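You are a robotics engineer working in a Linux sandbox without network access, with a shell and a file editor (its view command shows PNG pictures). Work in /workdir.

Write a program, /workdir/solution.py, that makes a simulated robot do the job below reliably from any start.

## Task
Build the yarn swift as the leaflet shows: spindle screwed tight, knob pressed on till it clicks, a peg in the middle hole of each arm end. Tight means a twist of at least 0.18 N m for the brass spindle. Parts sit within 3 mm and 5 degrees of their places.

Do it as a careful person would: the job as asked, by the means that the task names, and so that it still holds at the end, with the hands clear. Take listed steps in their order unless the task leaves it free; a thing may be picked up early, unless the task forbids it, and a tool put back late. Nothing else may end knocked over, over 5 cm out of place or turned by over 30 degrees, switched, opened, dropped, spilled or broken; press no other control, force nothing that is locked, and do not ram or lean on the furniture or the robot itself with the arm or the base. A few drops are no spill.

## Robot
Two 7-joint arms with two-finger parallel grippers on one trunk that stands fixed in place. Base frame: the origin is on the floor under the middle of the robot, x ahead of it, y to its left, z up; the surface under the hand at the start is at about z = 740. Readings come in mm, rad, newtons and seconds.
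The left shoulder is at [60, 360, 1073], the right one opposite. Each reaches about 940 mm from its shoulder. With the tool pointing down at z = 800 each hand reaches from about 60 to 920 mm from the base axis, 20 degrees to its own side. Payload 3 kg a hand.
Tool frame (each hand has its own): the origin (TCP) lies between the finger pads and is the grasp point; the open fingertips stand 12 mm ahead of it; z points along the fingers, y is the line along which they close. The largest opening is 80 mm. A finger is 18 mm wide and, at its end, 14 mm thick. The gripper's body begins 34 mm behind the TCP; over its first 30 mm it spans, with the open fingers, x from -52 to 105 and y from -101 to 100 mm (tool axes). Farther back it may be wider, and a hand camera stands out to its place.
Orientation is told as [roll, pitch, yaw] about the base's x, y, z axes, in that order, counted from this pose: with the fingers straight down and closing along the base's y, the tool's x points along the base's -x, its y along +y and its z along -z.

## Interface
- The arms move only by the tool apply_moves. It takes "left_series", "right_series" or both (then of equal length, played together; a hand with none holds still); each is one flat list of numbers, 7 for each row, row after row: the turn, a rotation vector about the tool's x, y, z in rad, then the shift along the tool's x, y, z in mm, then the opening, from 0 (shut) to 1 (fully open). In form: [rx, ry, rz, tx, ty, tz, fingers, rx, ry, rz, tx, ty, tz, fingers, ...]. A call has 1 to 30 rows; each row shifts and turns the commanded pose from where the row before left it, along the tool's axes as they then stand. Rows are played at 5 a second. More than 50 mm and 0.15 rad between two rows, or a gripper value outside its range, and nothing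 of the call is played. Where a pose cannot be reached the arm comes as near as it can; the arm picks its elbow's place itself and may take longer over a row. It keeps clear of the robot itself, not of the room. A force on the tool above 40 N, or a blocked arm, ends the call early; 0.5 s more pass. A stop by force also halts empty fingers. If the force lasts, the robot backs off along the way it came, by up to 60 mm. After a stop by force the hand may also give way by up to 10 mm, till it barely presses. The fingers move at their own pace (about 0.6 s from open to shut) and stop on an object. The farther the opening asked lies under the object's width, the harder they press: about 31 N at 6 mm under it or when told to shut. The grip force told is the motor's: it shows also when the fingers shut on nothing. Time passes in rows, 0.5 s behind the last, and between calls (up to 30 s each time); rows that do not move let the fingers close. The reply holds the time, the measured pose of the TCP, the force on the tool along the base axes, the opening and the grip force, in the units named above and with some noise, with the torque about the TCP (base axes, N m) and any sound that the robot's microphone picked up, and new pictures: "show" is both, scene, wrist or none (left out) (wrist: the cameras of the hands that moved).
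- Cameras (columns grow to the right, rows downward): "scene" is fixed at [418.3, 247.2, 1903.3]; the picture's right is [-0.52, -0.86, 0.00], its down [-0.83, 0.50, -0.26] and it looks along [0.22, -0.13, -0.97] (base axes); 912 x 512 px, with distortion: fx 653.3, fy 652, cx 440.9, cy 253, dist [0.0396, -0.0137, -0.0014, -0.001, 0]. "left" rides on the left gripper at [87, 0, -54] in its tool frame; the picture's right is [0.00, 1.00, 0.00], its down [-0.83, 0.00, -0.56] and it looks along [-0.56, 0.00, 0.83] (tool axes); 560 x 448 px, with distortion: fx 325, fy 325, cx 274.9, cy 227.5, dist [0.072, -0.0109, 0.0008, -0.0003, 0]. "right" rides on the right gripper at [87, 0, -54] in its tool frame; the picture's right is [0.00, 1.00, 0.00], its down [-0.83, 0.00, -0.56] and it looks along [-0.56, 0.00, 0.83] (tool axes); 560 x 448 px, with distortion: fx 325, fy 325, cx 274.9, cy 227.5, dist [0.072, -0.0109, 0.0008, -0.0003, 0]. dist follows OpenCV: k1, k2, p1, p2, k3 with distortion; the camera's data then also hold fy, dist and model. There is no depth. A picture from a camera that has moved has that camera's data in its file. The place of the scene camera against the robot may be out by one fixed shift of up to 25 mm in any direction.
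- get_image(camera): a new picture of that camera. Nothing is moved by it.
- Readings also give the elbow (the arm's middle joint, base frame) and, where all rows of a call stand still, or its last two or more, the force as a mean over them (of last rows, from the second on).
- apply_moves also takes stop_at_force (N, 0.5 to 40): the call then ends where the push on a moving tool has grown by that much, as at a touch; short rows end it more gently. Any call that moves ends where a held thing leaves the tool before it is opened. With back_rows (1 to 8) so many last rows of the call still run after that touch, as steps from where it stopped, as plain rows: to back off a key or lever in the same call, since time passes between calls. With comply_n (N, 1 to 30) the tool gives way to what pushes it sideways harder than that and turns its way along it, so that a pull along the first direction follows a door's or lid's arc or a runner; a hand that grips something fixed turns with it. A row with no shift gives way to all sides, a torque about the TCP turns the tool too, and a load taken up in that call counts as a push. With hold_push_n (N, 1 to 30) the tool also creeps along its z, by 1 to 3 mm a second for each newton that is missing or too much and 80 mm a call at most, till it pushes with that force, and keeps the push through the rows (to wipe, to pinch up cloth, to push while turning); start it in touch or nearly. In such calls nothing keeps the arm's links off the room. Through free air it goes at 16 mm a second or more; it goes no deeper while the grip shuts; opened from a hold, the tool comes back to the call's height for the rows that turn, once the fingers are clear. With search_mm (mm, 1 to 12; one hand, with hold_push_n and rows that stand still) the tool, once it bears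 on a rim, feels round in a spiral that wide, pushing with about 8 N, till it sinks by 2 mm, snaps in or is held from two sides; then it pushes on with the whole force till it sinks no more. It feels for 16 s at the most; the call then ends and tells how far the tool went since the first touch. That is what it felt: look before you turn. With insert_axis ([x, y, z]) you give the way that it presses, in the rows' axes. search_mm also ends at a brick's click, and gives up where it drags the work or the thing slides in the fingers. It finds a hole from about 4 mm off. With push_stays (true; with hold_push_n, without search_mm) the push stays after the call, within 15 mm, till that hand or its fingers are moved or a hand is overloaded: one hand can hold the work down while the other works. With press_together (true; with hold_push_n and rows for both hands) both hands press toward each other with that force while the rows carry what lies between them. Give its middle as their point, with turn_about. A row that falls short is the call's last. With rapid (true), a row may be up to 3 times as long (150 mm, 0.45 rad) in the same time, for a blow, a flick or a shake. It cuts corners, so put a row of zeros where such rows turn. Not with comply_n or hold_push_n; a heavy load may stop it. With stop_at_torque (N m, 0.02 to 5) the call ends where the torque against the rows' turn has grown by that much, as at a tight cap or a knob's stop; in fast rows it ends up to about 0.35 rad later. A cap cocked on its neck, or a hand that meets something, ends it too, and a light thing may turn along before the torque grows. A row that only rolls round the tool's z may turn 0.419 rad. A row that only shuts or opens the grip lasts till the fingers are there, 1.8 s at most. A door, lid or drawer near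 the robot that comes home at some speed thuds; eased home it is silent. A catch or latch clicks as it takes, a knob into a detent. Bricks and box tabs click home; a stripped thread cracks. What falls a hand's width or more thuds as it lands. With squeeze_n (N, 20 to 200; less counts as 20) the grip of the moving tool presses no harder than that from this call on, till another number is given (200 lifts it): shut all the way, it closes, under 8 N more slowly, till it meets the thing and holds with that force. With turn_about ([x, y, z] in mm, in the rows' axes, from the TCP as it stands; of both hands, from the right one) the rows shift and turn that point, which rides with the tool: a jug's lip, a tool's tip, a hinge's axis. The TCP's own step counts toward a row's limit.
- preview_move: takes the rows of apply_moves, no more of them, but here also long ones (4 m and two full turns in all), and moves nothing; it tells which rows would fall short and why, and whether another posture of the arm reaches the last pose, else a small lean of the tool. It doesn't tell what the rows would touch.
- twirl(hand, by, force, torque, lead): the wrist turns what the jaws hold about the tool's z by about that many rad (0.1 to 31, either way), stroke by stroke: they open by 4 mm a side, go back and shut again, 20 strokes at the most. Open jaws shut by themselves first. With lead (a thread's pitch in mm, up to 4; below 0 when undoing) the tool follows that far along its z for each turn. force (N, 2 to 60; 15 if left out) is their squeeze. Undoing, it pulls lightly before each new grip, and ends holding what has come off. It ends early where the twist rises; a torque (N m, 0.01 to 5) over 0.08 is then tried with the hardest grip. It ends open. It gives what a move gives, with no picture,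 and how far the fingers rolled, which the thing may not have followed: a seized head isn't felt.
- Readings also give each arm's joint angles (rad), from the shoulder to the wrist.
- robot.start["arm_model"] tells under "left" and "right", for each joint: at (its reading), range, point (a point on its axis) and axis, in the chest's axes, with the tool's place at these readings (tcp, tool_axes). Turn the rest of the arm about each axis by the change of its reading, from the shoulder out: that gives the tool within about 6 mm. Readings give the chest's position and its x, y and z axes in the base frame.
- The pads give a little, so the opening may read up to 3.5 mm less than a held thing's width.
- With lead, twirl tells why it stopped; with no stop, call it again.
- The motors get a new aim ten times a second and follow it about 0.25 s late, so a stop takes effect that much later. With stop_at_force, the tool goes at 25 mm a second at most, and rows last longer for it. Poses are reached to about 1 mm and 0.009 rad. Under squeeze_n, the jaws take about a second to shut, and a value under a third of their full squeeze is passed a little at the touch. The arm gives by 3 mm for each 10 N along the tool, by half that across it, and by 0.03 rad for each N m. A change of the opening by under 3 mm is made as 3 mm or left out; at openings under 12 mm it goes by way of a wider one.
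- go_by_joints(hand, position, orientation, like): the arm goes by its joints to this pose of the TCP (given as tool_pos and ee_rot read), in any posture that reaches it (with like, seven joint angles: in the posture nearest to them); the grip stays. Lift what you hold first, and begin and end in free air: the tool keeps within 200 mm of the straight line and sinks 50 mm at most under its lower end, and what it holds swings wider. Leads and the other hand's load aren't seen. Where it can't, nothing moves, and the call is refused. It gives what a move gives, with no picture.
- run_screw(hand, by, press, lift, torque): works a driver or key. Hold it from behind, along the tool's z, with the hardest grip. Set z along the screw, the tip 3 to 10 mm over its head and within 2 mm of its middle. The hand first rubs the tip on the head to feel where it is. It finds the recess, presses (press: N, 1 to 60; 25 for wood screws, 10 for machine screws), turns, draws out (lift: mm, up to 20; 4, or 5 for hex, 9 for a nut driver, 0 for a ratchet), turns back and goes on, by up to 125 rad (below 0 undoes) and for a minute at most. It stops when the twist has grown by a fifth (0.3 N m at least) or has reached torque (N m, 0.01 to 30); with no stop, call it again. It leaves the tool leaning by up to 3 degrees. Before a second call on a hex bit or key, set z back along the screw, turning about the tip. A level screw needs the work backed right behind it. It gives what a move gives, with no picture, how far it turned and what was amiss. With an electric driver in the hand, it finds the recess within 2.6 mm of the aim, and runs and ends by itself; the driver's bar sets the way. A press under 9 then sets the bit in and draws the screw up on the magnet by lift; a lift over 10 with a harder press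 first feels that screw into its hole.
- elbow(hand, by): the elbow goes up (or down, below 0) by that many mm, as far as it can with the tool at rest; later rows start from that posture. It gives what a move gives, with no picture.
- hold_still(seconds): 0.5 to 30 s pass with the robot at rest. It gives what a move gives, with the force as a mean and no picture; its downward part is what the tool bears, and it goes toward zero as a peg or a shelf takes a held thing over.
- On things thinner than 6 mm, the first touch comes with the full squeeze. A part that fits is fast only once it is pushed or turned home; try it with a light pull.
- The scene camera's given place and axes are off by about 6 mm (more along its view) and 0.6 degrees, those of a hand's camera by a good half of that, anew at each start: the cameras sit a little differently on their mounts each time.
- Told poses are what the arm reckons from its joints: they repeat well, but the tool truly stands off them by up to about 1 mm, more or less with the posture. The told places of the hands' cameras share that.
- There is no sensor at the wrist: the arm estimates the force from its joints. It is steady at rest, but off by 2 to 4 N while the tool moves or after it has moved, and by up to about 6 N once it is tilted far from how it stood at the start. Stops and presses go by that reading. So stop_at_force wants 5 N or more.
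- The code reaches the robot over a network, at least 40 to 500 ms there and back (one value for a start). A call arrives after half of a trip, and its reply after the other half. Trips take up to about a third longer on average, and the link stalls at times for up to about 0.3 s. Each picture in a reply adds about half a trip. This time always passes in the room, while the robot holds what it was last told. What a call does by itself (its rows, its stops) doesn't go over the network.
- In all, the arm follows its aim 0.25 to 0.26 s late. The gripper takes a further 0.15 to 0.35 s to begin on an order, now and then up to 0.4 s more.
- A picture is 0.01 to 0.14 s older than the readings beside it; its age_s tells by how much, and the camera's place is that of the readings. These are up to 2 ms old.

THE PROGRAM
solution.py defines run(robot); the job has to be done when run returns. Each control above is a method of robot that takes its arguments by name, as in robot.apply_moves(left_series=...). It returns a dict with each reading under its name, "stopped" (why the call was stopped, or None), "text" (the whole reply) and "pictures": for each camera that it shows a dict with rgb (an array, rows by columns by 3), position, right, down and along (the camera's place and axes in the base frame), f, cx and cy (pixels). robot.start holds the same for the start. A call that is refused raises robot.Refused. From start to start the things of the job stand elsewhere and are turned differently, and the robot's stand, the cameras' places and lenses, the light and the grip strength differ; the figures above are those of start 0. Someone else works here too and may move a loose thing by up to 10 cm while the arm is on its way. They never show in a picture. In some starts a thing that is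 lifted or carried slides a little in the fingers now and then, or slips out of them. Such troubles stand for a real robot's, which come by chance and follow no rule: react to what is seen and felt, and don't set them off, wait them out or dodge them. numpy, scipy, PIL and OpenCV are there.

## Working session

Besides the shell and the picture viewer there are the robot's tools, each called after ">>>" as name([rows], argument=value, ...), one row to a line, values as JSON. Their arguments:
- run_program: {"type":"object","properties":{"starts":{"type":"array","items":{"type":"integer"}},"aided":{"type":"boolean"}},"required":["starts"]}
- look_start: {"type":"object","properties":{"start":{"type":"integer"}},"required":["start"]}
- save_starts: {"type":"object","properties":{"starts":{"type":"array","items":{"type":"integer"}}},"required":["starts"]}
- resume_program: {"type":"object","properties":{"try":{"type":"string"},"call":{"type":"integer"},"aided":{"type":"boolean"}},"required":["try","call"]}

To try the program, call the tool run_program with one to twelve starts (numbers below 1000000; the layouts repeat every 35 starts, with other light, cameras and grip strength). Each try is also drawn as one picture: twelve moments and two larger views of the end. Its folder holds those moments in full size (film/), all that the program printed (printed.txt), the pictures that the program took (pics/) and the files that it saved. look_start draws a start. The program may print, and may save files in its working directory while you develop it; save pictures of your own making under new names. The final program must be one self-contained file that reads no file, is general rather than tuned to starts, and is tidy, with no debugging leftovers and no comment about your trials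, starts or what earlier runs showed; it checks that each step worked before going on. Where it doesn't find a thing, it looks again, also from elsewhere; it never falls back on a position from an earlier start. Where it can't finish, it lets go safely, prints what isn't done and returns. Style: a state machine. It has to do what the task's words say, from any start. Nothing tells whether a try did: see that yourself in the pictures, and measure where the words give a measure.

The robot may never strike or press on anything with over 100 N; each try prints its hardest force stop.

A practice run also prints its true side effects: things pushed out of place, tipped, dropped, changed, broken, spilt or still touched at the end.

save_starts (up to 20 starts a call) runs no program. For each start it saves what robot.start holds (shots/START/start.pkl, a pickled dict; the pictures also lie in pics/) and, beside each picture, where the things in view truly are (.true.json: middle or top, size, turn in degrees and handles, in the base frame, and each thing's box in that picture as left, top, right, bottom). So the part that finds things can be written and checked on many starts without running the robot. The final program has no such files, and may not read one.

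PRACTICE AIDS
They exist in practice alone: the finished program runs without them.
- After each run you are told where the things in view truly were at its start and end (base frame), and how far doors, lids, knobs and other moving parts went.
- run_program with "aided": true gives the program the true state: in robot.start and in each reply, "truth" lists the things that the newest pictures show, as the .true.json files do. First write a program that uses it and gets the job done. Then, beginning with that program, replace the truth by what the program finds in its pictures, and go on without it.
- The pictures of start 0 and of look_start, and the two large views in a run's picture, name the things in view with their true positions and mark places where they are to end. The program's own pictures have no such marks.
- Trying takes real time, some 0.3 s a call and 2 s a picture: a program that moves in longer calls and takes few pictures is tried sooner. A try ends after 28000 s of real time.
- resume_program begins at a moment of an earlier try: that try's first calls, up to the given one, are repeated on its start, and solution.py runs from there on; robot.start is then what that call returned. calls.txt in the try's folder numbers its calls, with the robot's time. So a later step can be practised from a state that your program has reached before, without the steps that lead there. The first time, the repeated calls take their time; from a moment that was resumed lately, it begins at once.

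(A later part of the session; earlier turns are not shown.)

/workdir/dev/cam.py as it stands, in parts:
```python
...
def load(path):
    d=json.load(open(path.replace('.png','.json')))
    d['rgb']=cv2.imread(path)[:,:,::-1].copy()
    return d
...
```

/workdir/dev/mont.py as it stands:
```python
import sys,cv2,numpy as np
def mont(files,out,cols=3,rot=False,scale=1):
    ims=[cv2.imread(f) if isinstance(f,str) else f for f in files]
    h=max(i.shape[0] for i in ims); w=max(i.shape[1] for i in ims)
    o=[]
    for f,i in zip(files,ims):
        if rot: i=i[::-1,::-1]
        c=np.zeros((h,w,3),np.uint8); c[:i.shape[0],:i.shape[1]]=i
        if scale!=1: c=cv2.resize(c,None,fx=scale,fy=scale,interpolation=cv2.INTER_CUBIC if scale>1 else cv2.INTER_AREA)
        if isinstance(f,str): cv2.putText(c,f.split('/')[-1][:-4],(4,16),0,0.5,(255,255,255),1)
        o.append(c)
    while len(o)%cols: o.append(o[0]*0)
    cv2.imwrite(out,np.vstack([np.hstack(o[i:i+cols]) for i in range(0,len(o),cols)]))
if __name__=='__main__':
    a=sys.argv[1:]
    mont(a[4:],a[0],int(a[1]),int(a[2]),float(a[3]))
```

View /tmp/a.png

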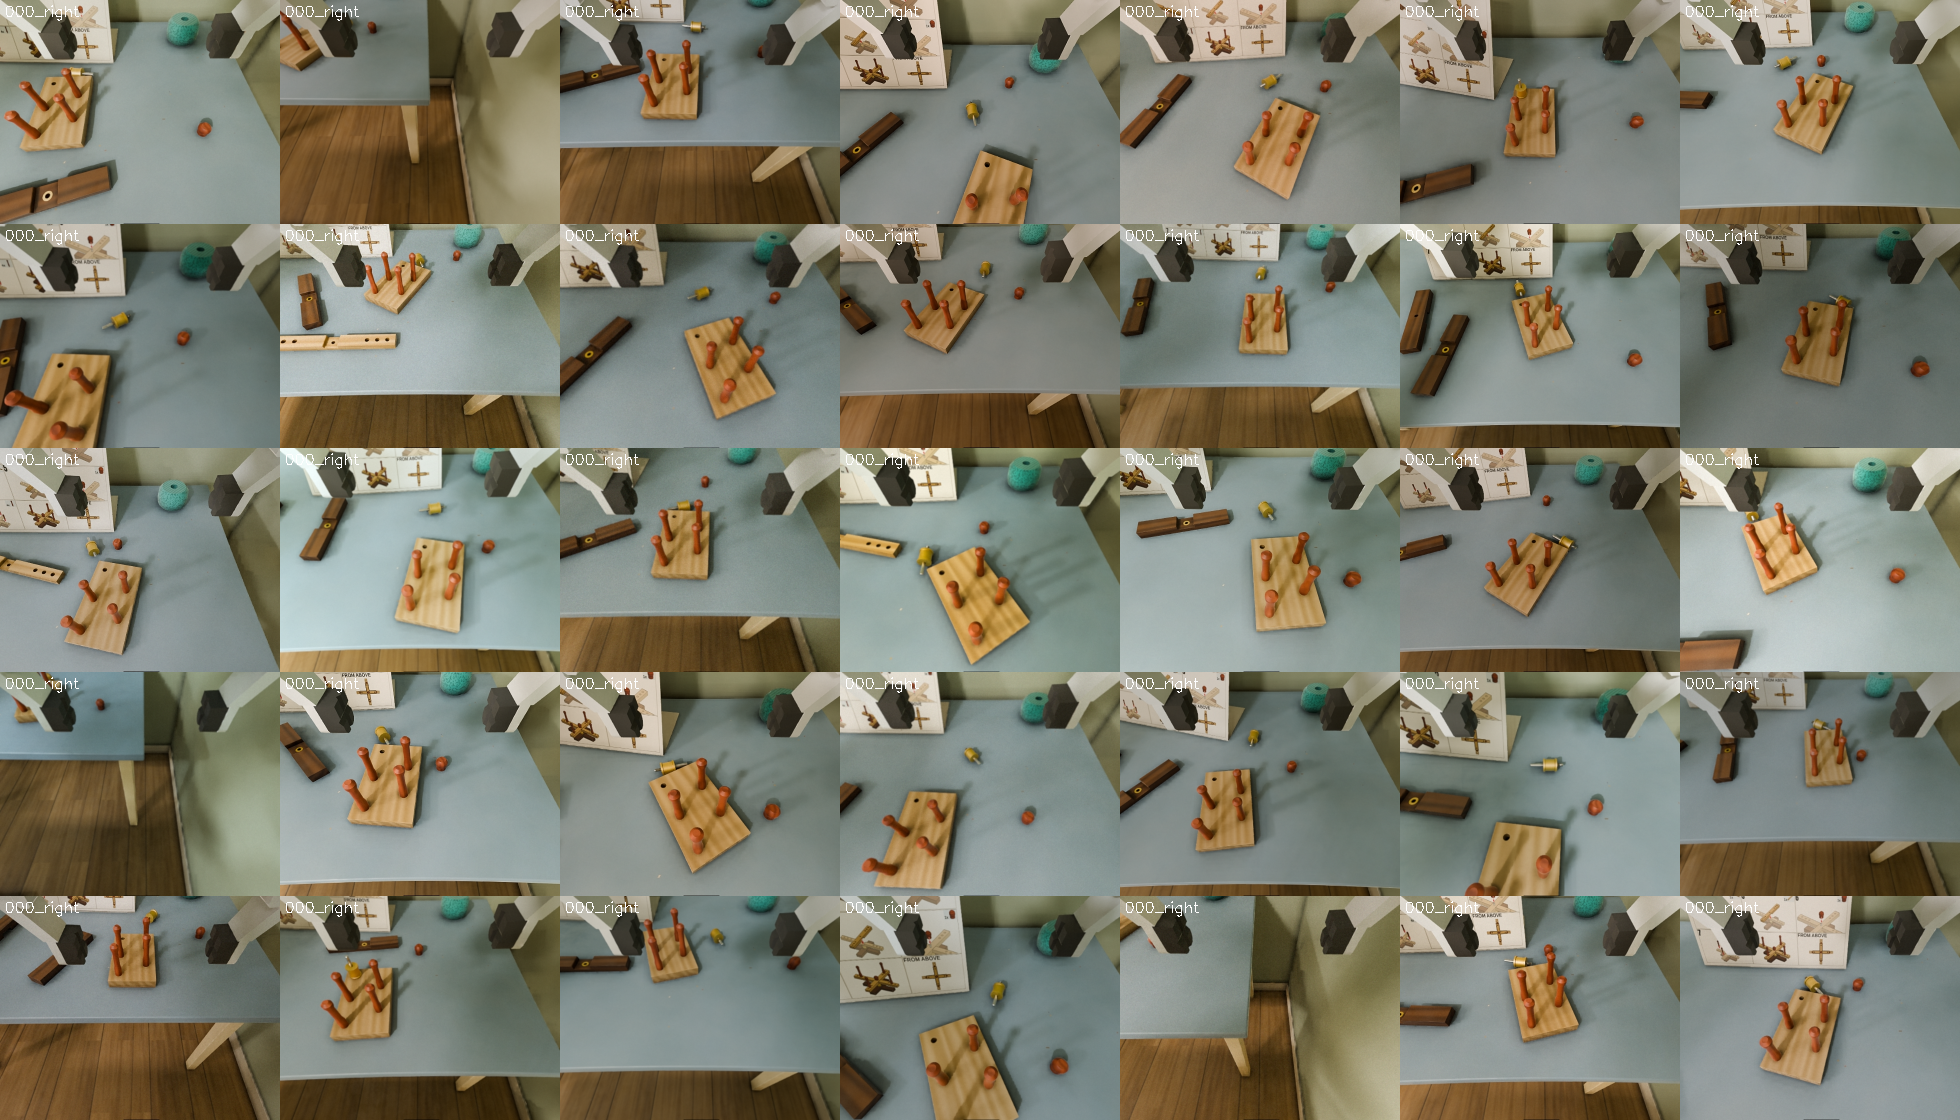

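View /tmp/b.png

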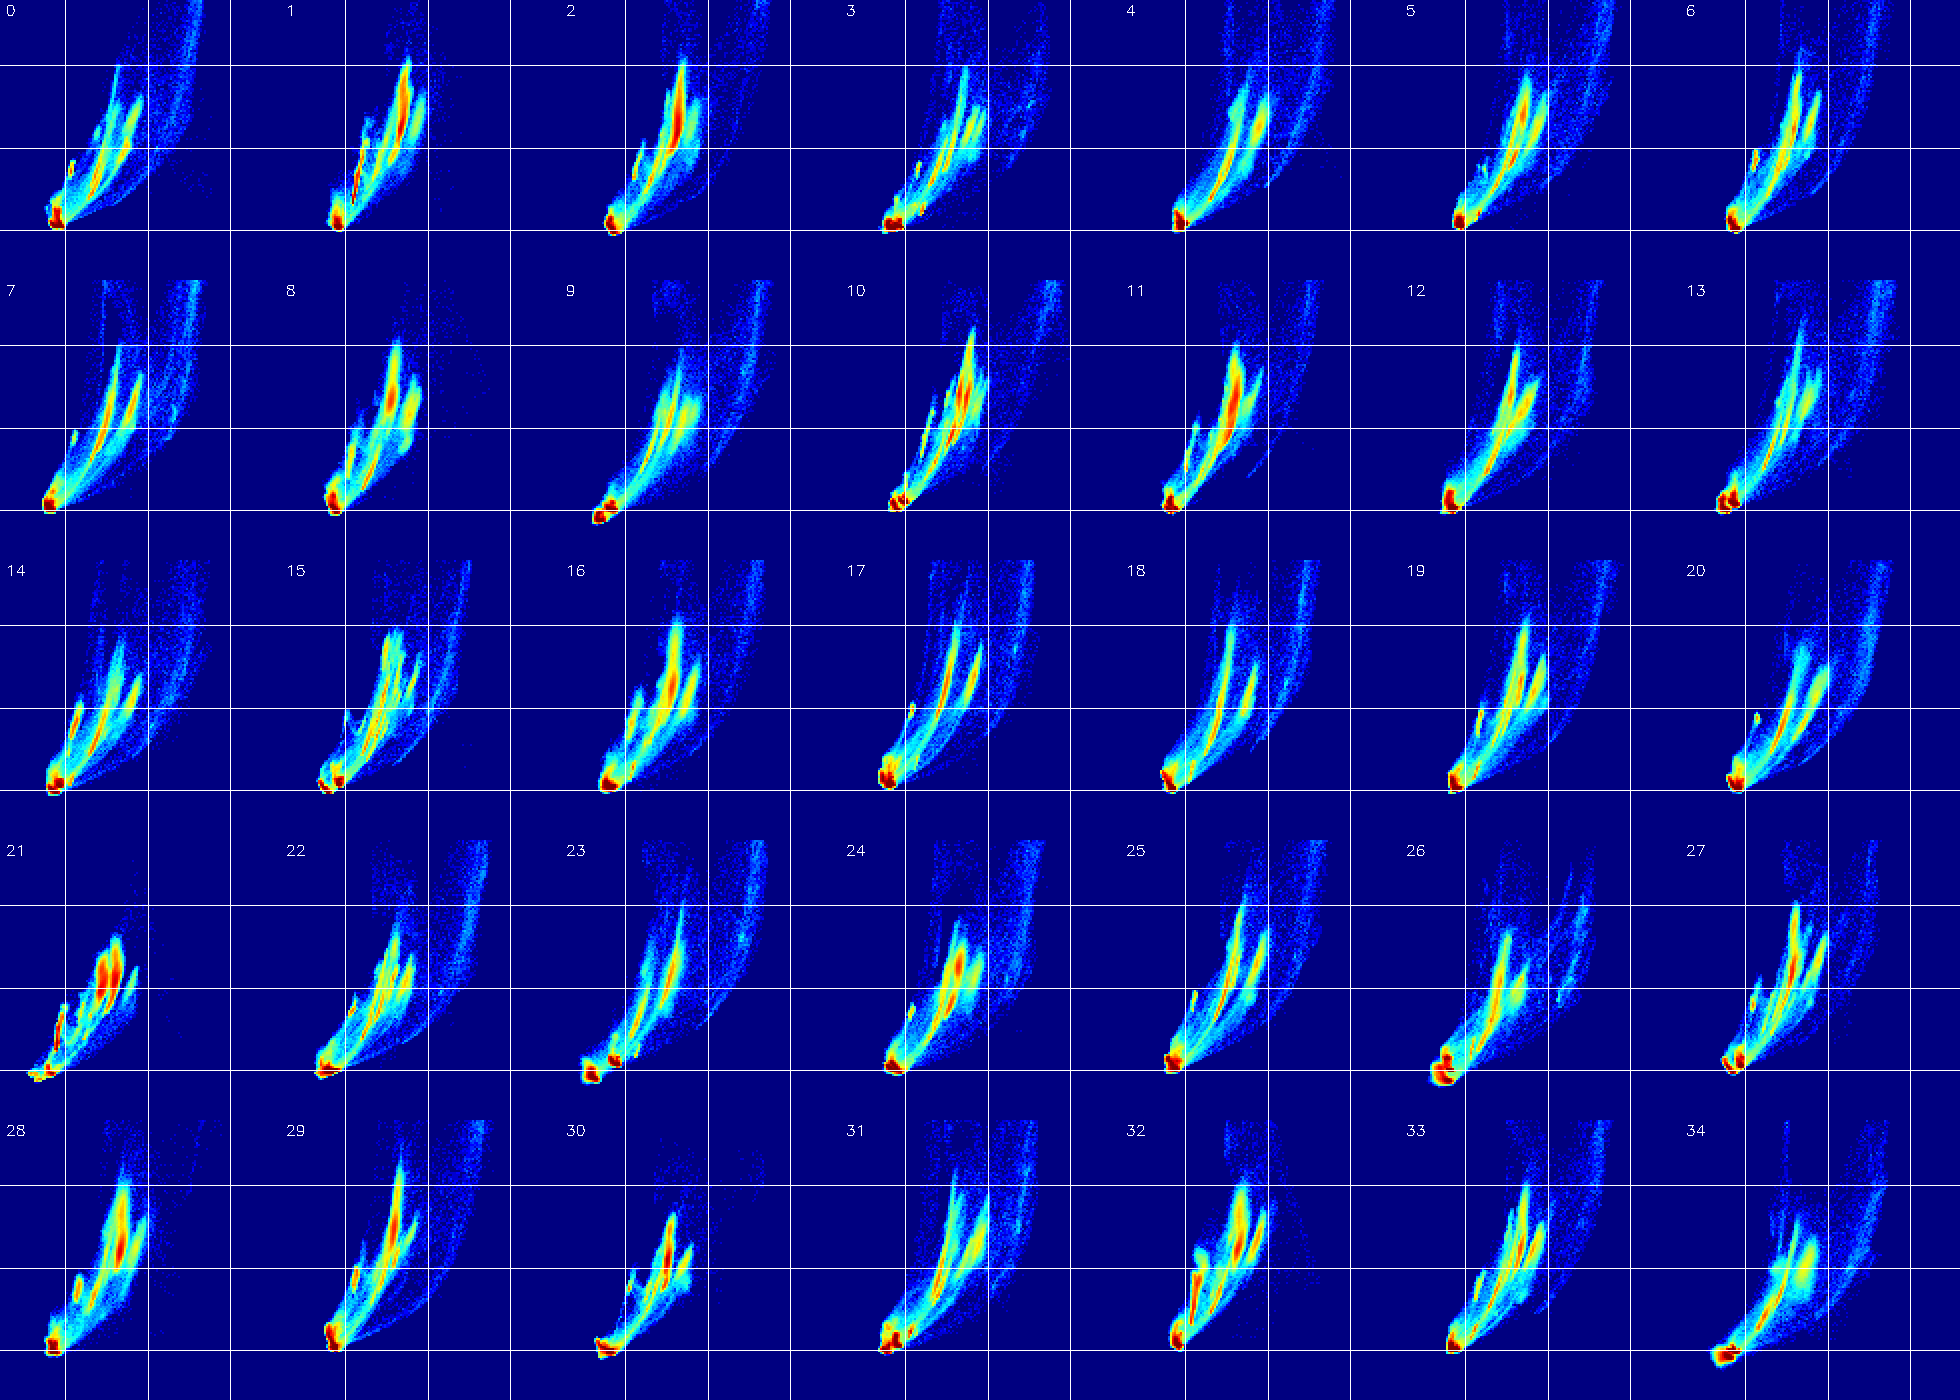

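```bash
mkdir -p /workdir/src; cd /workdir; cat > src/00_head.py <<'E'
"""Builds the yarn swift: two crossed feet, brass spindle, two crossed arms, knob, four pegs.

The hand cameras calibrate themselves on the parts and find each part by fitting its shape to
the edges in the pictures.  A state machine takes the leaflet's steps in order, checks each one
and repeats what failed.  Units are mm, rad and N; a pose is a 4 x 4 matrix in the base frame.
"""
import itertools
import math

import cv2
import numpy as np
from scipy.spatial import ConvexHull
from scipy.spatial.transform import Rotation

PI = math.pi
UP = np.array([0.0, 0.0, 1.0])
HANDS = ("left", "right")


class Trouble(Exception):
    """A step did not work."""


# ---------------------------------------------------------------- poses

def pose(point=(0, 0, 0), turn=(0, 0, 0)):
    out = np.eye(4)
    out[:3, :3] = cv2.Rodrigues(np.array(turn, float))[0]
    out[:3, 3] = point
    return out


def shift(x=0.0, y=0.0, z=0.0):
    out = np.eye(4)
    out[:3, 3] = x, y, z
    return out


def about(axis, angle):
    return pose(turn=np.eye(3)["xyz".index(axis)] * angle)


def flat(x, y, z, yaw=0.0):
    return pose((x, y, z), (0, 0, yaw))


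def inverse(frame):
    out = np.eye(4)
    out[:3, :3] = frame[:3, :3].T
    out[:3, 3] = -frame[:3, :3].T @ frame[:3, 3]
    return out


def carry(frame, points):
    return np.asarray(points, float) @ frame[:3, :3].T + frame[:3, 3]


def turn_of(frame):
    return Rotation.from_matrix(frame[:3, :3]).as_rotvec()


def yaw_of(frame):
    return math.atan2(frame[1, 0], frame[0, 0])


def tilt_of(frame):
    return math.acos(np.clip(frame[2, 2], -1, 1))


def wrap(angle, period=2 * PI):
    return (angle + period / 2) % period - period / 2


def unit(vectors):
    vectors = np.asarray(vectors, float)
    return vectors / np.maximum(np.linalg.norm(vectors, axis=-1, keepdims=True), 1e-9)


def apart(a, b):
    """Distance and angle between two poses."""
    step = inverse(a) @ b
    return np.linalg.norm(step[:3, 3]), np.linalg.norm(turn_of(step))


DOWN = about("y", PI)


def tool_at(point, yaw=0.0, pitch=0.0):
    """Fingers down, camera looking toward yaw; a positive pitch swings the fingertips back."""
    return flat(*point, yaw) @ about("y", pitch) @ DOWN

E
cat > src/10_shapes.py <<'E'

# ---------------------------------------------------------------- shapes

# Tint of each stuff against the table: log red/green, log green/blue, log brightness.
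TABLE, BEECH, WALNUT, RED, BRASS, STEEL, RUBBER, PLASTIC, PAPER, YARN, BORE = range(11)
TINTS = np.array([[0, 0, 0], [0.27, 0.42, 0.15], [0.45, 0.5, -0.7], [0.8, 0.7, -0.4],
                  [0.25, 0.7, 0.2], [0.05, 0.1, 0.1], [0.08, 0.08, -1.2], [0.08, 0.08, 0.3],
                  [0.12, 0.12, 0.45], [-0.6, 0.05, -0.1], [0.3, 0.4, -2.5]])


class Solid:
    """A convex piece of a shape."""

    def __init__(self, corners, stuff):
        self.corners = np.array(corners, float)
        self.stuff = stuff
        self.planes = np.unique(ConvexHull(self.corners).equations.round(6), axis=0)
        self.middle = self.corners.mean(0)
        self.radius = np.linalg.norm(self.corners - self.middle, axis=1).max()


def box(xs, ys, zs, stuff):
    return Solid(list(itertools.product(xs, ys, zs)), stuff)


def circle(count):
    angles = (np.arange(count) + 0.5) * 2 * PI / count
    return np.c_[np.cos(angles), np.sin(angles), np.zeros(count)]


class Shape:
    """Convex solids, and points along the edges that a picture may show.

    An edge point is a row: place, direction, the normals of its two faces, stuff inside and
    stuff outside.  The last is -1 unless the edge is a mark on a face, like a hole's rim.
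    """

    def __init__(self):
        self.solids = []
        self.edges = np.zeros((0, 14))
        self.flanks = np.zeros((0, 5))

    def add_edge(self, places, directions, first, second, inside, outside=-1):
        rows = np.zeros((len(places), 14))
        rows[:, :3], rows[:, 3:6], rows[:, 6:9], rows[:, 9:12] = places, directions, first, second
        rows[:, 12:] = inside, outside
        self.edges = np.vstack([self.edges, rows])

    def add_line(self, a, b, first, second, stuff, spacing=4.0):
        a, b = np.array(a, float), np.array(b, float)
        count = int(np.clip(np.linalg.norm(b - a) / spacing + 0.37, 3, 40))
        share = (np.arange(count)[:, None] + 0.75) / (count + 0.5)
        self.add_edge(a + share * (b - a), unit(b - a), first, second, stuff)

    def add_prism(self, outline, width, stuff):
        """Edges of an outline in x and z, counterclockwise, drawn out along y."""
        corners = np.array([(x, 0, z) for x, z in outline], float)
        sides = np.roll(corners, -1, 0) - corners
        normals = unit(np.c_[sides[:, 2], sides[:, 1], -sides[:, 0]])
        half = np.array([0, width / 2, 0])
        for i, corner in enumerate(corners):
            if sides[i - 1] @ normals[i] > 0:
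                self.add_line(corner - half, corner + half, normals[i - 1], normals[i], stuff, 2.0)
            if np.linalg.norm(sides[i]) > 4:
                for side in (half, -half):
                    self.add_line(corner + side, corner + sides[i] + side, normals[i], unit(side), stuff)

    def add_mark(self, middle, radius, facing, inside, outside):
        ring = circle(20)
        self.add_edge(np.array(middle) + radius * ring, np.cross(UP, ring), facing * UP, ring,
                      inside, outside)

    def add_turned(self, profile, stuff):
        """A body of revolution about z; the profile lists radius and height from below."""
        corners = np.array([(0, profile[0][1]), *profile, (0, profile[-1][1])], float)
        sides = np.diff(corners, axis=0)
        normals = unit(np.c_[sides[:, 1], -sides[:, 0]])
        for i in range(1, len(corners) - 1):
            (radius, z), (next_radius, next_z) = corners[i], corners[i + 1]
            if sides[i - 1] @ normals[i] < -1e-6:
                ring = circle(32 if radius > 7 else 14)
                faces = [n[0] * ring + n[1] * UP for n in normals[i - 1:i + 1]]
                self.add_edge(radius * ring + z * UP, np.cross(UP, ring), *faces, stuff)
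            if next_z > z:
                ring = circle(12)
                self.solids.append(Solid(np.r_[radius * ring + z * UP, next_radius * ring + next_z * UP], stuff))
                count = int((next_z - z) / 2 + 0.87)
                for share in (np.arange(count) + 0.5) / count:
                    self.flanks = np.vstack([self.flanks, [*(corners[i] + share * sides[i]), *normals[i], stuff]])

    def outline(self, eye):
        """The edge points that bound the shape, or mark it, as seen from eye."""
        edges = self.edges
        sight = unit(eye - edges[:, :3])
        first, second = (sight * edges[:, 6:9]).sum(1), (sight * edges[:, 9:12]).sum(1)
        found = [edges[np.where(edges[:, 13] >= 0, first > 0.3, first * second < 0)]]
        radius, z, out, up, stuff = self.flanks.T
        cosine = (out * radius - up * (eye[2] - z)) / (out * max(math.hypot(*eye[:2]), 1e-6))
        seen = abs(cosine) < 0.95
        radius, z, out, up, stuff = self.flanks[seen].T
        for side in (1, -1):
            angle = math.atan2(eye[1], eye[0]) + side * np.arccos(cosine[seen])
            c, s = np.cos(angle), np.sin(angle)
            normal = np.c_[out * c, out * s, up]
            found.append(np.c_[radius * c, radius * s, z, -up * c, -up * s, out,
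                               normal, normal, stuff, np.full(len(z), -1)])
        return np.vstack(found)

    def depth_along(self, eye, rays):
        """How far each unit ray runs until it meets the shape, and the stuff there."""
        depth, stuff = np.full(len(rays), np.inf), np.zeros(len(rays), int)
        for solid in self.solids:
            offset = solid.middle - eye
            near = np.flatnonzero(offset @ offset - np.maximum(rays @ offset, 0) ** 2 < solid.radius ** 2)
            if len(near):
                rate = rays[near] @ solid.planes[:, :3].T + 1e-12
                meet = -(solid.planes[:, :3] @ eye + solid.planes[:, 3]) / rate
                enter = np.where(rate < 0, meet, 0).max(1)
                hit = (enter < np.where(rate > 0, meet, np.inf).min(1)) & (enter < depth[near])
                depth[near[hit]], stuff[near[hit]] = enter[hit], solid.stuff
        return depth, stuff

    def gap_to(self, points, within=np.inf):
        """A lower bound of each point's distance from the shape, capped at within."""
        gap = np.full(len(points), within, float)
        for solid in self.solids:
            near = np.flatnonzero(((points - solid.middle) ** 2).sum(1) < (solid.radius + within) ** 2)
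            if len(near):
                beyond = (points[near] @ solid.planes[:, :3].T + solid.planes[:, 3]).max(1)
                gap[near] = np.minimum(gap[near], beyond)
        return gap


class Bar(Shape):
    """A bar with a half-lap notch; its origin is the middle of its underside as it is fitted."""

    def __init__(self, length, width, height, notch, notch_up, stuff, holes):
        super().__init__()
        self.length, self.width, self.height, self.stuff = length, width, height, stuff
        end, lap, half = length / 2, notch / 2, height / 2
        outline = [(-end, 0), (end, 0), (end, height), (lap, height), (lap, half), (-lap, half),
                   (-lap, height), (-end, height)]
        if not notch_up:
            outline = [(-x, height - z) for x, z in outline]
        self.add_prism(outline[::-1], width, stuff)
        sides = (-width / 2, width / 2)
        self.solids = [box((-end, -lap), sides, (0, height), stuff), box((lap, end), sides, (0, height), stuff),
                       box((-lap, lap), sides, (0, half) if notch_up else (half, height), stuff)]
        for x, radius in holes:
            self.add_mark((x, 0, half if notch_up and x == 0 else height), radius, 1, BORE, stuff)

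E
python3 - <<'E'
s=open('/workdir/src/10_shapes.py').read()
s=s.replace("""if sides[i - 1] @ normals[i] > 0:
                self.add_line""","""if sides[i - 1] @ normals[i] > 0:
                self.add_line""").replace("self.add_prism(outline[::-1], width, stuff)","self.add_prism(outline, width, stuff)")
open('/workdir/src/10_shapes.py','w').write(s)
E
cat > src/15_parts.py <<'E'

def turned(*sections):
    shape = Shape()
    for profile, stuff in sections:
        shape.add_turned(profile, stuff)
    return shape


def make_shapes(d):
    holes = [(0, d['ah0'])] + [(s * x, d['ah']) for s in (1, -1) for x in (d['h1'], d['h2'], d['h3'])]
    out = {
        "lower foot": Bar(d['fl'], d['fw'], d['fh'], d['fn'], True, WALNUT, []),
        "upper foot": Bar(d['fl'], d['fw'], d['fh'], d['fn'], False, WALNUT, [(0, d['fhole'])]),
        "lower arm": Bar(d['al'], d['aw'], d['ahh'], d['an'], True, BEECH, holes),
        "upper arm": Bar(d['al'], d['aw'], d['ahh'], d['an'], False, BEECH, holes),
        "spindle": turned(([(d['st'], -d['stl']), (d['st'], 0)], STEEL),
                          ([(d['sr'], 0), (d['sr'], 4), (d['sm'], 4), (d['sm'], d['sl'] - 4), (d['sr'], d['sl'] - 4), (d['sr'], d['sl'])], BRASS),
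                          ([(d['sp'], d['sl']), (d['sp'], d['spl'])], STEEL)),
        "knob": turned(([(d['k0'], 0), (d['k0'], d['kz0']), (d['k1'], d['kz0']), (d['k2'], d['kz2']), (d['k3'], d['kz3'])], RED)),
        "peg": turned(([(d['p0'], -16), (d['p0'], 0), (d['p1'], 0), (d['p1'], d['pz1']), (d['p2'], d['pz2']), (d['p2'], d['pz3']), (d['p4'], d['pz4']), (d['p5'], d['pz5'])], RED)),
    }
    out["lower foot"].add_mark((0, 0, d['fh'] / 2), d['ring'], 1, BRASS, WALNUT)
    out["lower foot"].add_mark((0, 0, d['fh'] / 2), d['ring0'], 1, BORE, BRASS)
    b = Shape()
    b.add_prism([(-d['bl'] / 2, 0), (d['bl'] / 2, 0), (d['bl'] / 2, d['bh']), (-d['bl'] / 2, d['bh'])], d['bw'], BEECH)
    b.solids = [box((-d['bl'] / 2, d['bl'] / 2), (-d['bw'] / 2, d['bw'] / 2), (0, d['bh']), BEECH)]
    b.add_mark((d['bx'], d['by'], d['bh']), d['br'], 1, BORE, BEECH)
    out["block"] = b
    return out


DIMS = dict(fl=220, fw=40, fh=20, fn=41, fhole=4.7, ring=8, ring0=4, al=310, aw=32, ahh=18, an=33, ah0=4.5, ah=5.3,
            h1=85, h2=110, h3=135, st=4, stl=16, sr=16, sm=14.7, sl=32, sp=4, spl=62,
            k0=11, kz0=9, k1=12.5, k2=14, kz2=20, k3=9, kz3=28,
            p0=4.8, p1=9, pz1=22, p2=7, pz2=32, pz3=66, p4=10, pz4=77, p5=5, pz5=84,
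            bl=180, bw=110, bh=24, bx=68, by=33, br=5.3)

E
cat > src/20_vision.py <<'E'

# ---------------------------------------------------------------- pictures

class Thing:
    """A shape at a pose; the pose is None while the thing is not found."""

    def __init__(self, name, shape, at=None):
        self.name, self.shape, self.at = name, shape, at


def finger(side):
    shape = Shape()
    shape.solids = [box((-9.5, 9.5), (0, side * 9), (-7, 12.5), RUBBER),
                    box((-10, 10), (side * 9, side * 15), (-7, 12.5), PLASTIC),
                    Solid([(x, side * y, z) for x in (-11, 11)
                           for y, z in ((8, -7), (16, -7), (27, -26), (10, -26), (10, -36), (27, -36))], PLASTIC)]
    return shape


FINGERS = {side: finger(side) for side in (1, -1)}


def fingers_at(tool, width):
    return [Thing("finger", shape, tool @ shift(y=side * width / 2)) for side, shape in FINGERS.items()]


class Camera:
    """What is learnt about a hand camera: how it sits on its mount, and the table's tint."""

    def __init__(self):
        self.mount = np.eye(4)
        self.table_tint = None


class View:
    """One picture, with the place of its camera."""

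    def __init__(self, picture, camera, fingers):
        self.camera, self.fingers = camera, fingers
        self.rgb = picture["rgb"].astype(np.float32)
        self.height, self.width = self.rgb.shape[:2]
        self.focal = np.array([picture["f"], picture.get("fy", picture["f"])])
        self.centre = np.array([picture["cx"], picture["cy"]])
        self.lens = np.array(picture.get("dist", np.zeros(5)), float)
        axes = np.array([picture["right"], picture["down"], picture["along"]]).T
        self.told = pose(picture["position"], Rotation.from_matrix(axes).as_rotvec())
        self.jitter = np.eye(4)
        logs = np.log(cv2.GaussianBlur(self.rgb, (0, 0), 0.7) + 8)
        self.tint = np.dstack([logs[..., 0] - logs[..., 1], logs[..., 1] - logs[..., 2], logs.mean(2)])

    @property
    def at(self):
        return self.told @ self.camera.mount @ self.jitter

    def pixels(self, points):
        """Pixels of base-frame points; those out of the lens's range land far outside."""
        seen = carry(inverse(self.at), points)
        x, y = seen[..., 0] / np.maximum(seen[..., 2], 1), seen[..., 1] / np.maximum(seen[..., 2], 1)
        k1, k2, p1, p2, k3 = self.lens
        r2 = np.minimum(x * x + y * y, 1.6)
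        gain = 1 + r2 * (k1 + r2 * (k2 + r2 * k3))
        bent = np.stack([x * gain + 2 * p1 * x * y + p2 * (r2 + 2 * x * x),
                         y * gain + 2 * p2 * x * y + p1 * (r2 + 2 * y * y)], -1)
        return np.where(seen[..., 2:] > 1, np.clip(bent, -9, 9), 9) * self.focal + self.centre

    def rays(self, pixels):
        matrix = np.array([[self.focal[0], 0, self.centre[0]], [0, self.focal[1], self.centre[1]], [0, 0, 1]])
        plain = cv2.undistortPoints(np.array(pixels, float).reshape(-1, 1, 2), matrix, self.lens)[:, 0]
        return unit(np.c_[plain, np.ones(len(plain))] @ self.at[:3, :3].T)

    def on_level(self, pixels, z):
        rays, eye = self.rays(pixels), self.at[:3, 3]
        return eye + rays * ((z - eye[2]) / np.minimum(rays[:, 2], -1e-3))[:, None]

    def shows(self, pixels, margin=0):
        return ((pixels > margin) & (pixels < np.array([self.width, self.height]) - 1 - margin)).all(-1)

    def first_met(self, rays, things):
        """Depth and stuff of the nearest thing along each ray."""
        depth, stuff = np.full(len(rays), np.inf), np.full(len(rays), TABLE)
        for thing in (*things, *self.fingers):
            back = inverse(thing.at)
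            own_depth, own_stuff = thing.shape.depth_along(carry(back, self.at[:3, 3]), rays @ back[:3, :3].T)
            nearer = own_depth < depth
            depth[nearer], stuff[nearer] = own_depth[nearer], own_stuff[nearer]
        return depth, stuff


def sample(image, pixels):
    pixels = np.asarray(pixels, np.float32)
    return cv2.remap(image, pixels[..., 0], pixels[..., 1], cv2.INTER_LINEAR, borderMode=cv2.BORDER_REPLICATE)


class Edges:
    """The edge points of one thing that one view should show, and where the view has them."""

    def __init__(self, view, thing, scene, reach):
        self.view, self.thing = view, thing
        rows = thing.shape.outline(carry(inverse(thing.at), view.at[:3, 3]))
        places = carry(thing.at, rows[:, :3])
        pixels = view.pixels(places)
        keep = view.shows(pixels, reach + 4)
        rows, places, pixels = rows[keep], places[keep], pixels[keep]
        along = unit(view.pixels(carry(thing.at, rows[:, :3] + 0.1 * rows[:, 3:6])) - pixels)
        outward = np.where(rows[:, 13:] >= 0, rows[:, 9:12], rows[:, 6:9] + rows[:, 9:12])
        outward = view.pixels(carry(thing.at, rows[:, :3] + 0.1 * outward)) - pixels
        across = along[:, ::-1] * (1, -1)
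        across *= np.where((across * outward).sum(1, keepdims=True) < 0, -1, 1)
        inside, outside = rows[:, 12].astype(int), rows[:, 13].astype(int)
        keep = np.zeros(len(rows), bool)
        if len(rows):
            probes = pixels + across * np.array([0, -2.5, 1.5, 4])[:, None, None]
            depth, stuff = view.first_met(view.rays(probes), scene)
            depth, stuff = depth.reshape(4, -1), stuff.reshape(4, -1)
            distance = np.linalg.norm(places - view.at[:3, 3], axis=1)
            bounding = (stuff[1] == inside) & (stuff[2] == stuff[3]) & (stuff[2] != inside) & (depth[2] > distance - 8)
            keep = (depth[0] > distance - 2) & np.where(outside >= 0, abs(depth - distance).max(0) < 10, bounding)
            outside = np.where(outside >= 0, outside, stuff[2])
        self.rows = rows[keep]
        self.local, self.across = rows[keep, :3], across[keep]
        self.pixels, self.found = pixels[keep], np.zeros(keep.sum(), bool)
        if keep.any():
            self.search(along[keep], inside[keep], outside[keep], reach)

    def search(self, along, inside, outside, reach):
        """Takes the step of the expected tint across each edge point, then centres on it."""
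        offsets = np.arange(-reach - 1.5, reach + 1.51, 0.5)
        tints = self.across_edge(self.view.tint, self.pixels, offsets, along) * (1, 1, 0.3)
        steps = tints[:, 6:] - tints[:, :-6]
        expected = (TINTS[outside] - TINTS[inside]) * (1, 1, 0.3)
        size = np.linalg.norm(expected, axis=1)
        strength = (steps * unit(expected)[:, None]).sum(2)
        shiny = (inside == STEEL) & (outside == TABLE)
        strength[shiny] = np.linalg.norm(steps[shiny], axis=2)
        offsets = offsets[3:-3]
        best = (strength * np.exp(-0.4 * (offsets / reach) ** 2)).argmax(1)
        self.found = strength[np.arange(len(best)), best] > np.where(inside == BORE, 0.04, np.maximum(0.2 * size, 0.05))
        self.found &= (best > 0) & (best < len(offsets) - 1)
        self.pixels = self.pixels + self.across * offsets[best, None]
        offsets = np.arange(-2, 2.01, 0.5)
        for _ in range(2):
            colours = self.across_edge(self.view.rgb, self.pixels, offsets, along)
            slopes = (np.diff(colours, axis=1) * unit(colours[:, -1:] - colours[:, :1])).sum(2)
            weights = np.maximum(slopes, 0) ** 2 + 1e-9
            self.pixels = self.pixels + self.across * (weights @ (offsets[1:] - 0.25) / weights.sum(1))[:, None]

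    def across_edge(self, image, pixels, offsets, along):
        line = pixels[:, None] + self.across[:, None] * offsets[:, None]
        return sum(sample(image, line + side * along[:, None]) for side in (-0.8, 0, 0.8)) / 3

    def misses(self):
        return ((self.pixels - self.view.pixels(carry(self.thing.at, self.local))) * self.across).sum(1)

    def agreeing(self):
        return self.found & (abs(self.misses()) < 1.0)

    def slopes(self, frame):
        """How each point moves across its edge when it is shifted and turned in frame's axes."""
        camera = self.view.at
        places = carry(self.thing.at, self.local)
        seen = carry(inverse(camera), places)
        pull = self.across * self.view.focal / seen[:, 2:]
        pull = np.c_[pull, -(pull * seen[:, :2]).sum(1) / seen[:, 2]] @ camera[:3, :3].T @ frame[:3, :3]
        return np.c_[pull, np.cross(carry(inverse(frame), places), pull)]


class Freedom:
    """Lets a fit shift and turn things together in the axes of a frame, each way by its spread."""

    def __init__(self, things, spread, frame):
        self.things, self.spread, self.frame = things, np.array(spread, float), frame
        self.moved = np.zeros(6)

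    def slopes(self, edges):
        return edges.slopes(self.frame) if edges.thing in self.things else None

    def move(self, step):
        motion = self.frame @ pose(step[:3], step[3:]) @ inverse(self.frame)
        for thing in self.things:
            thing.at = motion @ thing.at
        self.frame = shift(*self.frame[:3, :3] @ step[:3]) @ self.frame


class MountFreedom(Freedom):
    """Lets a fit change how a camera sits on its hand."""

    def __init__(self, camera):
        super().__init__((), (3, 3, 3, 0.01, 0.01, 0.01), None)
        self.camera = camera
        self.moved = np.r_[camera.mount[:3, 3], turn_of(camera.mount)]

    def slopes(self, edges):
        return -edges.slopes(edges.view.at) if edges.view.camera is self.camera else None

    def move(self, step):
        self.camera.mount = self.camera.mount @ pose(step[:3], step[3:])


class JitterFreedom(Freedom):
    """Lets a fit allow for the arm's own error at one picture."""

    def __init__(self, view):
        super().__init__((), (0.3, 0.3, 0.3, 0.0007, 0.0007, 0.0007), None)
        self.view = view
        self.moved = np.r_[view.jitter[:3, 3], turn_of(view.jitter)]

    def slopes(self, edges):
        return -edges.slopes(self.view.at) if edges.view is self.view else None

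    def move(self, step):
        self.view.jitter = self.view.jitter @ pose(step[:3], step[3:])


def sliding(*things):
    """The freedom of things that stand or lie on the table."""
    return Freedom(things, (30, 30, 0, 0, 0, 0.3), shift(*things[0].at[:3, 3]))


def fit(views, things, freedoms, scene, reaches=(8, 4, 2.5, 2)):
    """Moves what is free until the things' edges match the views; returns the last edges."""
    spread = np.concatenate([freedom.spread for freedom in freedoms])
    for reach in reaches:
        all_edges = [Edges(view, thing, scene, reach) for view in views for thing in things]
        all_edges = [edges for edges in all_edges if len(edges.found)]
        for tolerance in np.geomspace(reach, reach / 4, 4):
            normal = np.eye(len(spread))
            pull = -np.concatenate([freedom.moved for freedom in freedoms]) / np.maximum(spread, 1e-9) * (spread > 0)
            for edges in all_edges:
                blocks = [(i, freedom.slopes(edges)) for i, freedom in enumerate(freedoms)]
                blocks = [(i, slopes) for i, slopes in blocks if slopes is not None]
                if blocks:
                    columns = np.concatenate([np.arange(6) + 6 * i for i, _ in blocks])
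                    slopes = np.hstack([slopes for _, slopes in blocks]) * spread[columns]
                    misses = edges.misses()
                    weights = edges.found / (1 + (misses / tolerance) ** 2) ** 1.5
                    normal[np.ix_(columns, columns)] += slopes.T @ (slopes * weights[:, None])
                    pull[columns] += slopes.T @ (misses * weights)
            steps = (np.linalg.solve(normal, pull) * spread).reshape(-1, 6)
            for freedom, step in zip(freedoms, steps):
                freedom.move(step)
                freedom.moved = freedom.moved + step
    return all_edges


def agreement(all_edges, *things):
    """The share of the things' expected edge points that the views bear out, and their number."""
    flags = [edges.agreeing() for edges in all_edges if edges.thing in things]
    count = sum(map(len, flags))
    return sum(flag.sum() for flag in flags) / (count + 5), count

E
python3 - <<'E'
s=open('/workdir/src/10_shapes.py').read()
s=s.replace("if sides[i - 1] @ normals[i] > 0:\n                self.add_line","if sides[i - 1] @ normals[i] > 1e-6:\n                self.add_line").replace("if sides[i - 1] @ normals[i] < -1e-6:","if sides[i - 1] @ normals[i] > 1e-6:")
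open('/workdir/src/10_shapes.py','w').write(s)
E
cat > dev/lib.py <<'E'
import glob,json,sys,os
_src=''.join(open(f).read() for f in sorted(glob.glob('/workdir/src/[0-9]*.py')))
open('/tmp/_all.py','w').write(_src)
exec(compile(_src,'/tmp/_all.py','exec'))
from mont import mont
CAM_NOM=np.eye(4); CAM_NOM[:3,:3]=np.array([[0,1,0],[-.8269,0,-.5624],[-.5624,0,.8269]]).T; CAM_NOM[:3,3]=(86.8,0,-53.5)
def loadview(path,cams,width=80):
    d=json.load(open(path.replace('.png','.json'))); d['rgb']=cv2.imread(path)[:,:,::-1].copy()
    h='left' if 'left' in os.path.basename(path) else 'right'
    v=View(d,cams[h],[]); v.fingers=fingers_at(v.told@inverse(CAM_NOM),width); v.name=os.path.basename(path); return v
def draw(view,all_edges,s=2):
    im=cv2.resize(view.rgb.astype(np.uint8)[:,:,::-1],None,fx=s,fy=s,interpolation=cv2.INTER_CUBIC)
    for e in all_edges:
        if e.view is view:
            for p,ok,f in zip(view.pixels(carry(e.thing.at,e.local)),e.agreeing(),e.found):
                cv2.circle(im,tuple(int(round(x)) for x in ((p+.5)*s-.5)*16),16,(0,255,0) if ok else (0,0,255) if f else (255,0,255),-1,cv2.LINE_AA,4)
    return im
E
cat > dev/geo.py <<'E'
from lib import *
import time
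S=make_shapes(DIMS)
cams={h:Camera() for h in HANDS}
views=[loadview(f,cams) for f in sorted(glob.glob('/workdir/runs/005_start0/pics/0[5-8]*t.png'))[:-2]]
views+=[loadview(f'/workdir/runs/004_start0/pics/{n}.png',cams) for n in '002_right 012_right 013_right 014_right 016_right 017_right 020_right 023_left 024_left'.split()]
r=np.radians
T=[Thing(n,S[n],flat(x,y,740,r(a))) for n,x,y,a in [('lower foot',534,-93,105),('upper foot',708,217,15),('lower arm',721,424,-2),('upper arm',787,504,0),('block',724,-69,4),('knob',660,-403,0)]]
T+=[Thing('peg',S['peg'],flat(x,y,764)) for x,y in [(646,-39),(686,-107),(716,-35),(756,-103)]]
T+=[Thing('spindle',S['spindle'],flat(845,-78+16-4,756,r(-95))@about('y',PI/2))]
def run_fit(reaches):
    fr=[sliding(t) for t in T]+[MountFreedom(c) for c in cams.values()]+[JitterFreedom(v) for v in views]
    return fit(views,T,fr,T,reaches)
t0=time.time(); E=run_fit((10,8,5,3,2)); print(time.time()-t0)
def report():
    for t in T: print(t.name,t.at[:3,3].round(2),np.degrees(yaw_of(t.at)).round(2),np.round(agreement(E,t),2))
    for h,c in cams.items(): print(h,c.mount[:3,3].round(2),turn_of(c.mount).round(4))
    print('jit',np.std([v.jitter[:3,3] for v in views],0).round(2),np.std([turn_of(v.jitter) for v in views],0).round(4))
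report()
if __name__=='__main__':
    mont([draw(views[i],E,1.2) for i in (0,3,7,9,10,12,14,16,22)],'/tmp/a.png',3,1)
E
cd dev; python3 geo.py
```

```text
5.724766969680786
lower foot [533.85 -94.13 740.  ] 104.72 [8.000e-01 2.299e+03]
upper foot [710.56 216.54 740.  ] 16.73 [9.300e-01 1.231e+03]
lower arm [720.19 423.21 740.  ] -2.34 [9.500e-01 2.299e+03]
upper arm [786.35 503.71 740.  ] 0.48 [8.600e-01 1.906e+03]
block [732.65 -64.79 740.  ] 3.42 [3.60e-01 1.74e+03]
knob [ 662.74 -403.22  740.  ] -41.14 [  0.58 235.  ]
peg [646.43 -39.96 764.  ] -47.42 [7.900e-01 1.159e+03]
peg [ 685.74 -107.75  764.  ] 18.65 [8.20e-01 9.78e+02]
peg [716.36 -35.62 764.  ] -22.98 [8.30e-01 9.11e+02]
peg [ 755.7  -103.49  764.  ] -15.32 [  0.81 677.  ]
spindle [844.78 -62.57 756.  ] -94.31 [  0.72 643.  ]
left [ 0.73 -1.29  3.29] [-0.0092 -0.0011 -0.0012]
right [-0.41  0.06  1.9 ] [-0.0019  0.0026  0.0065]
jit [0.2  0.24 0.32] [0.0005 0.0004 0.0004]
```

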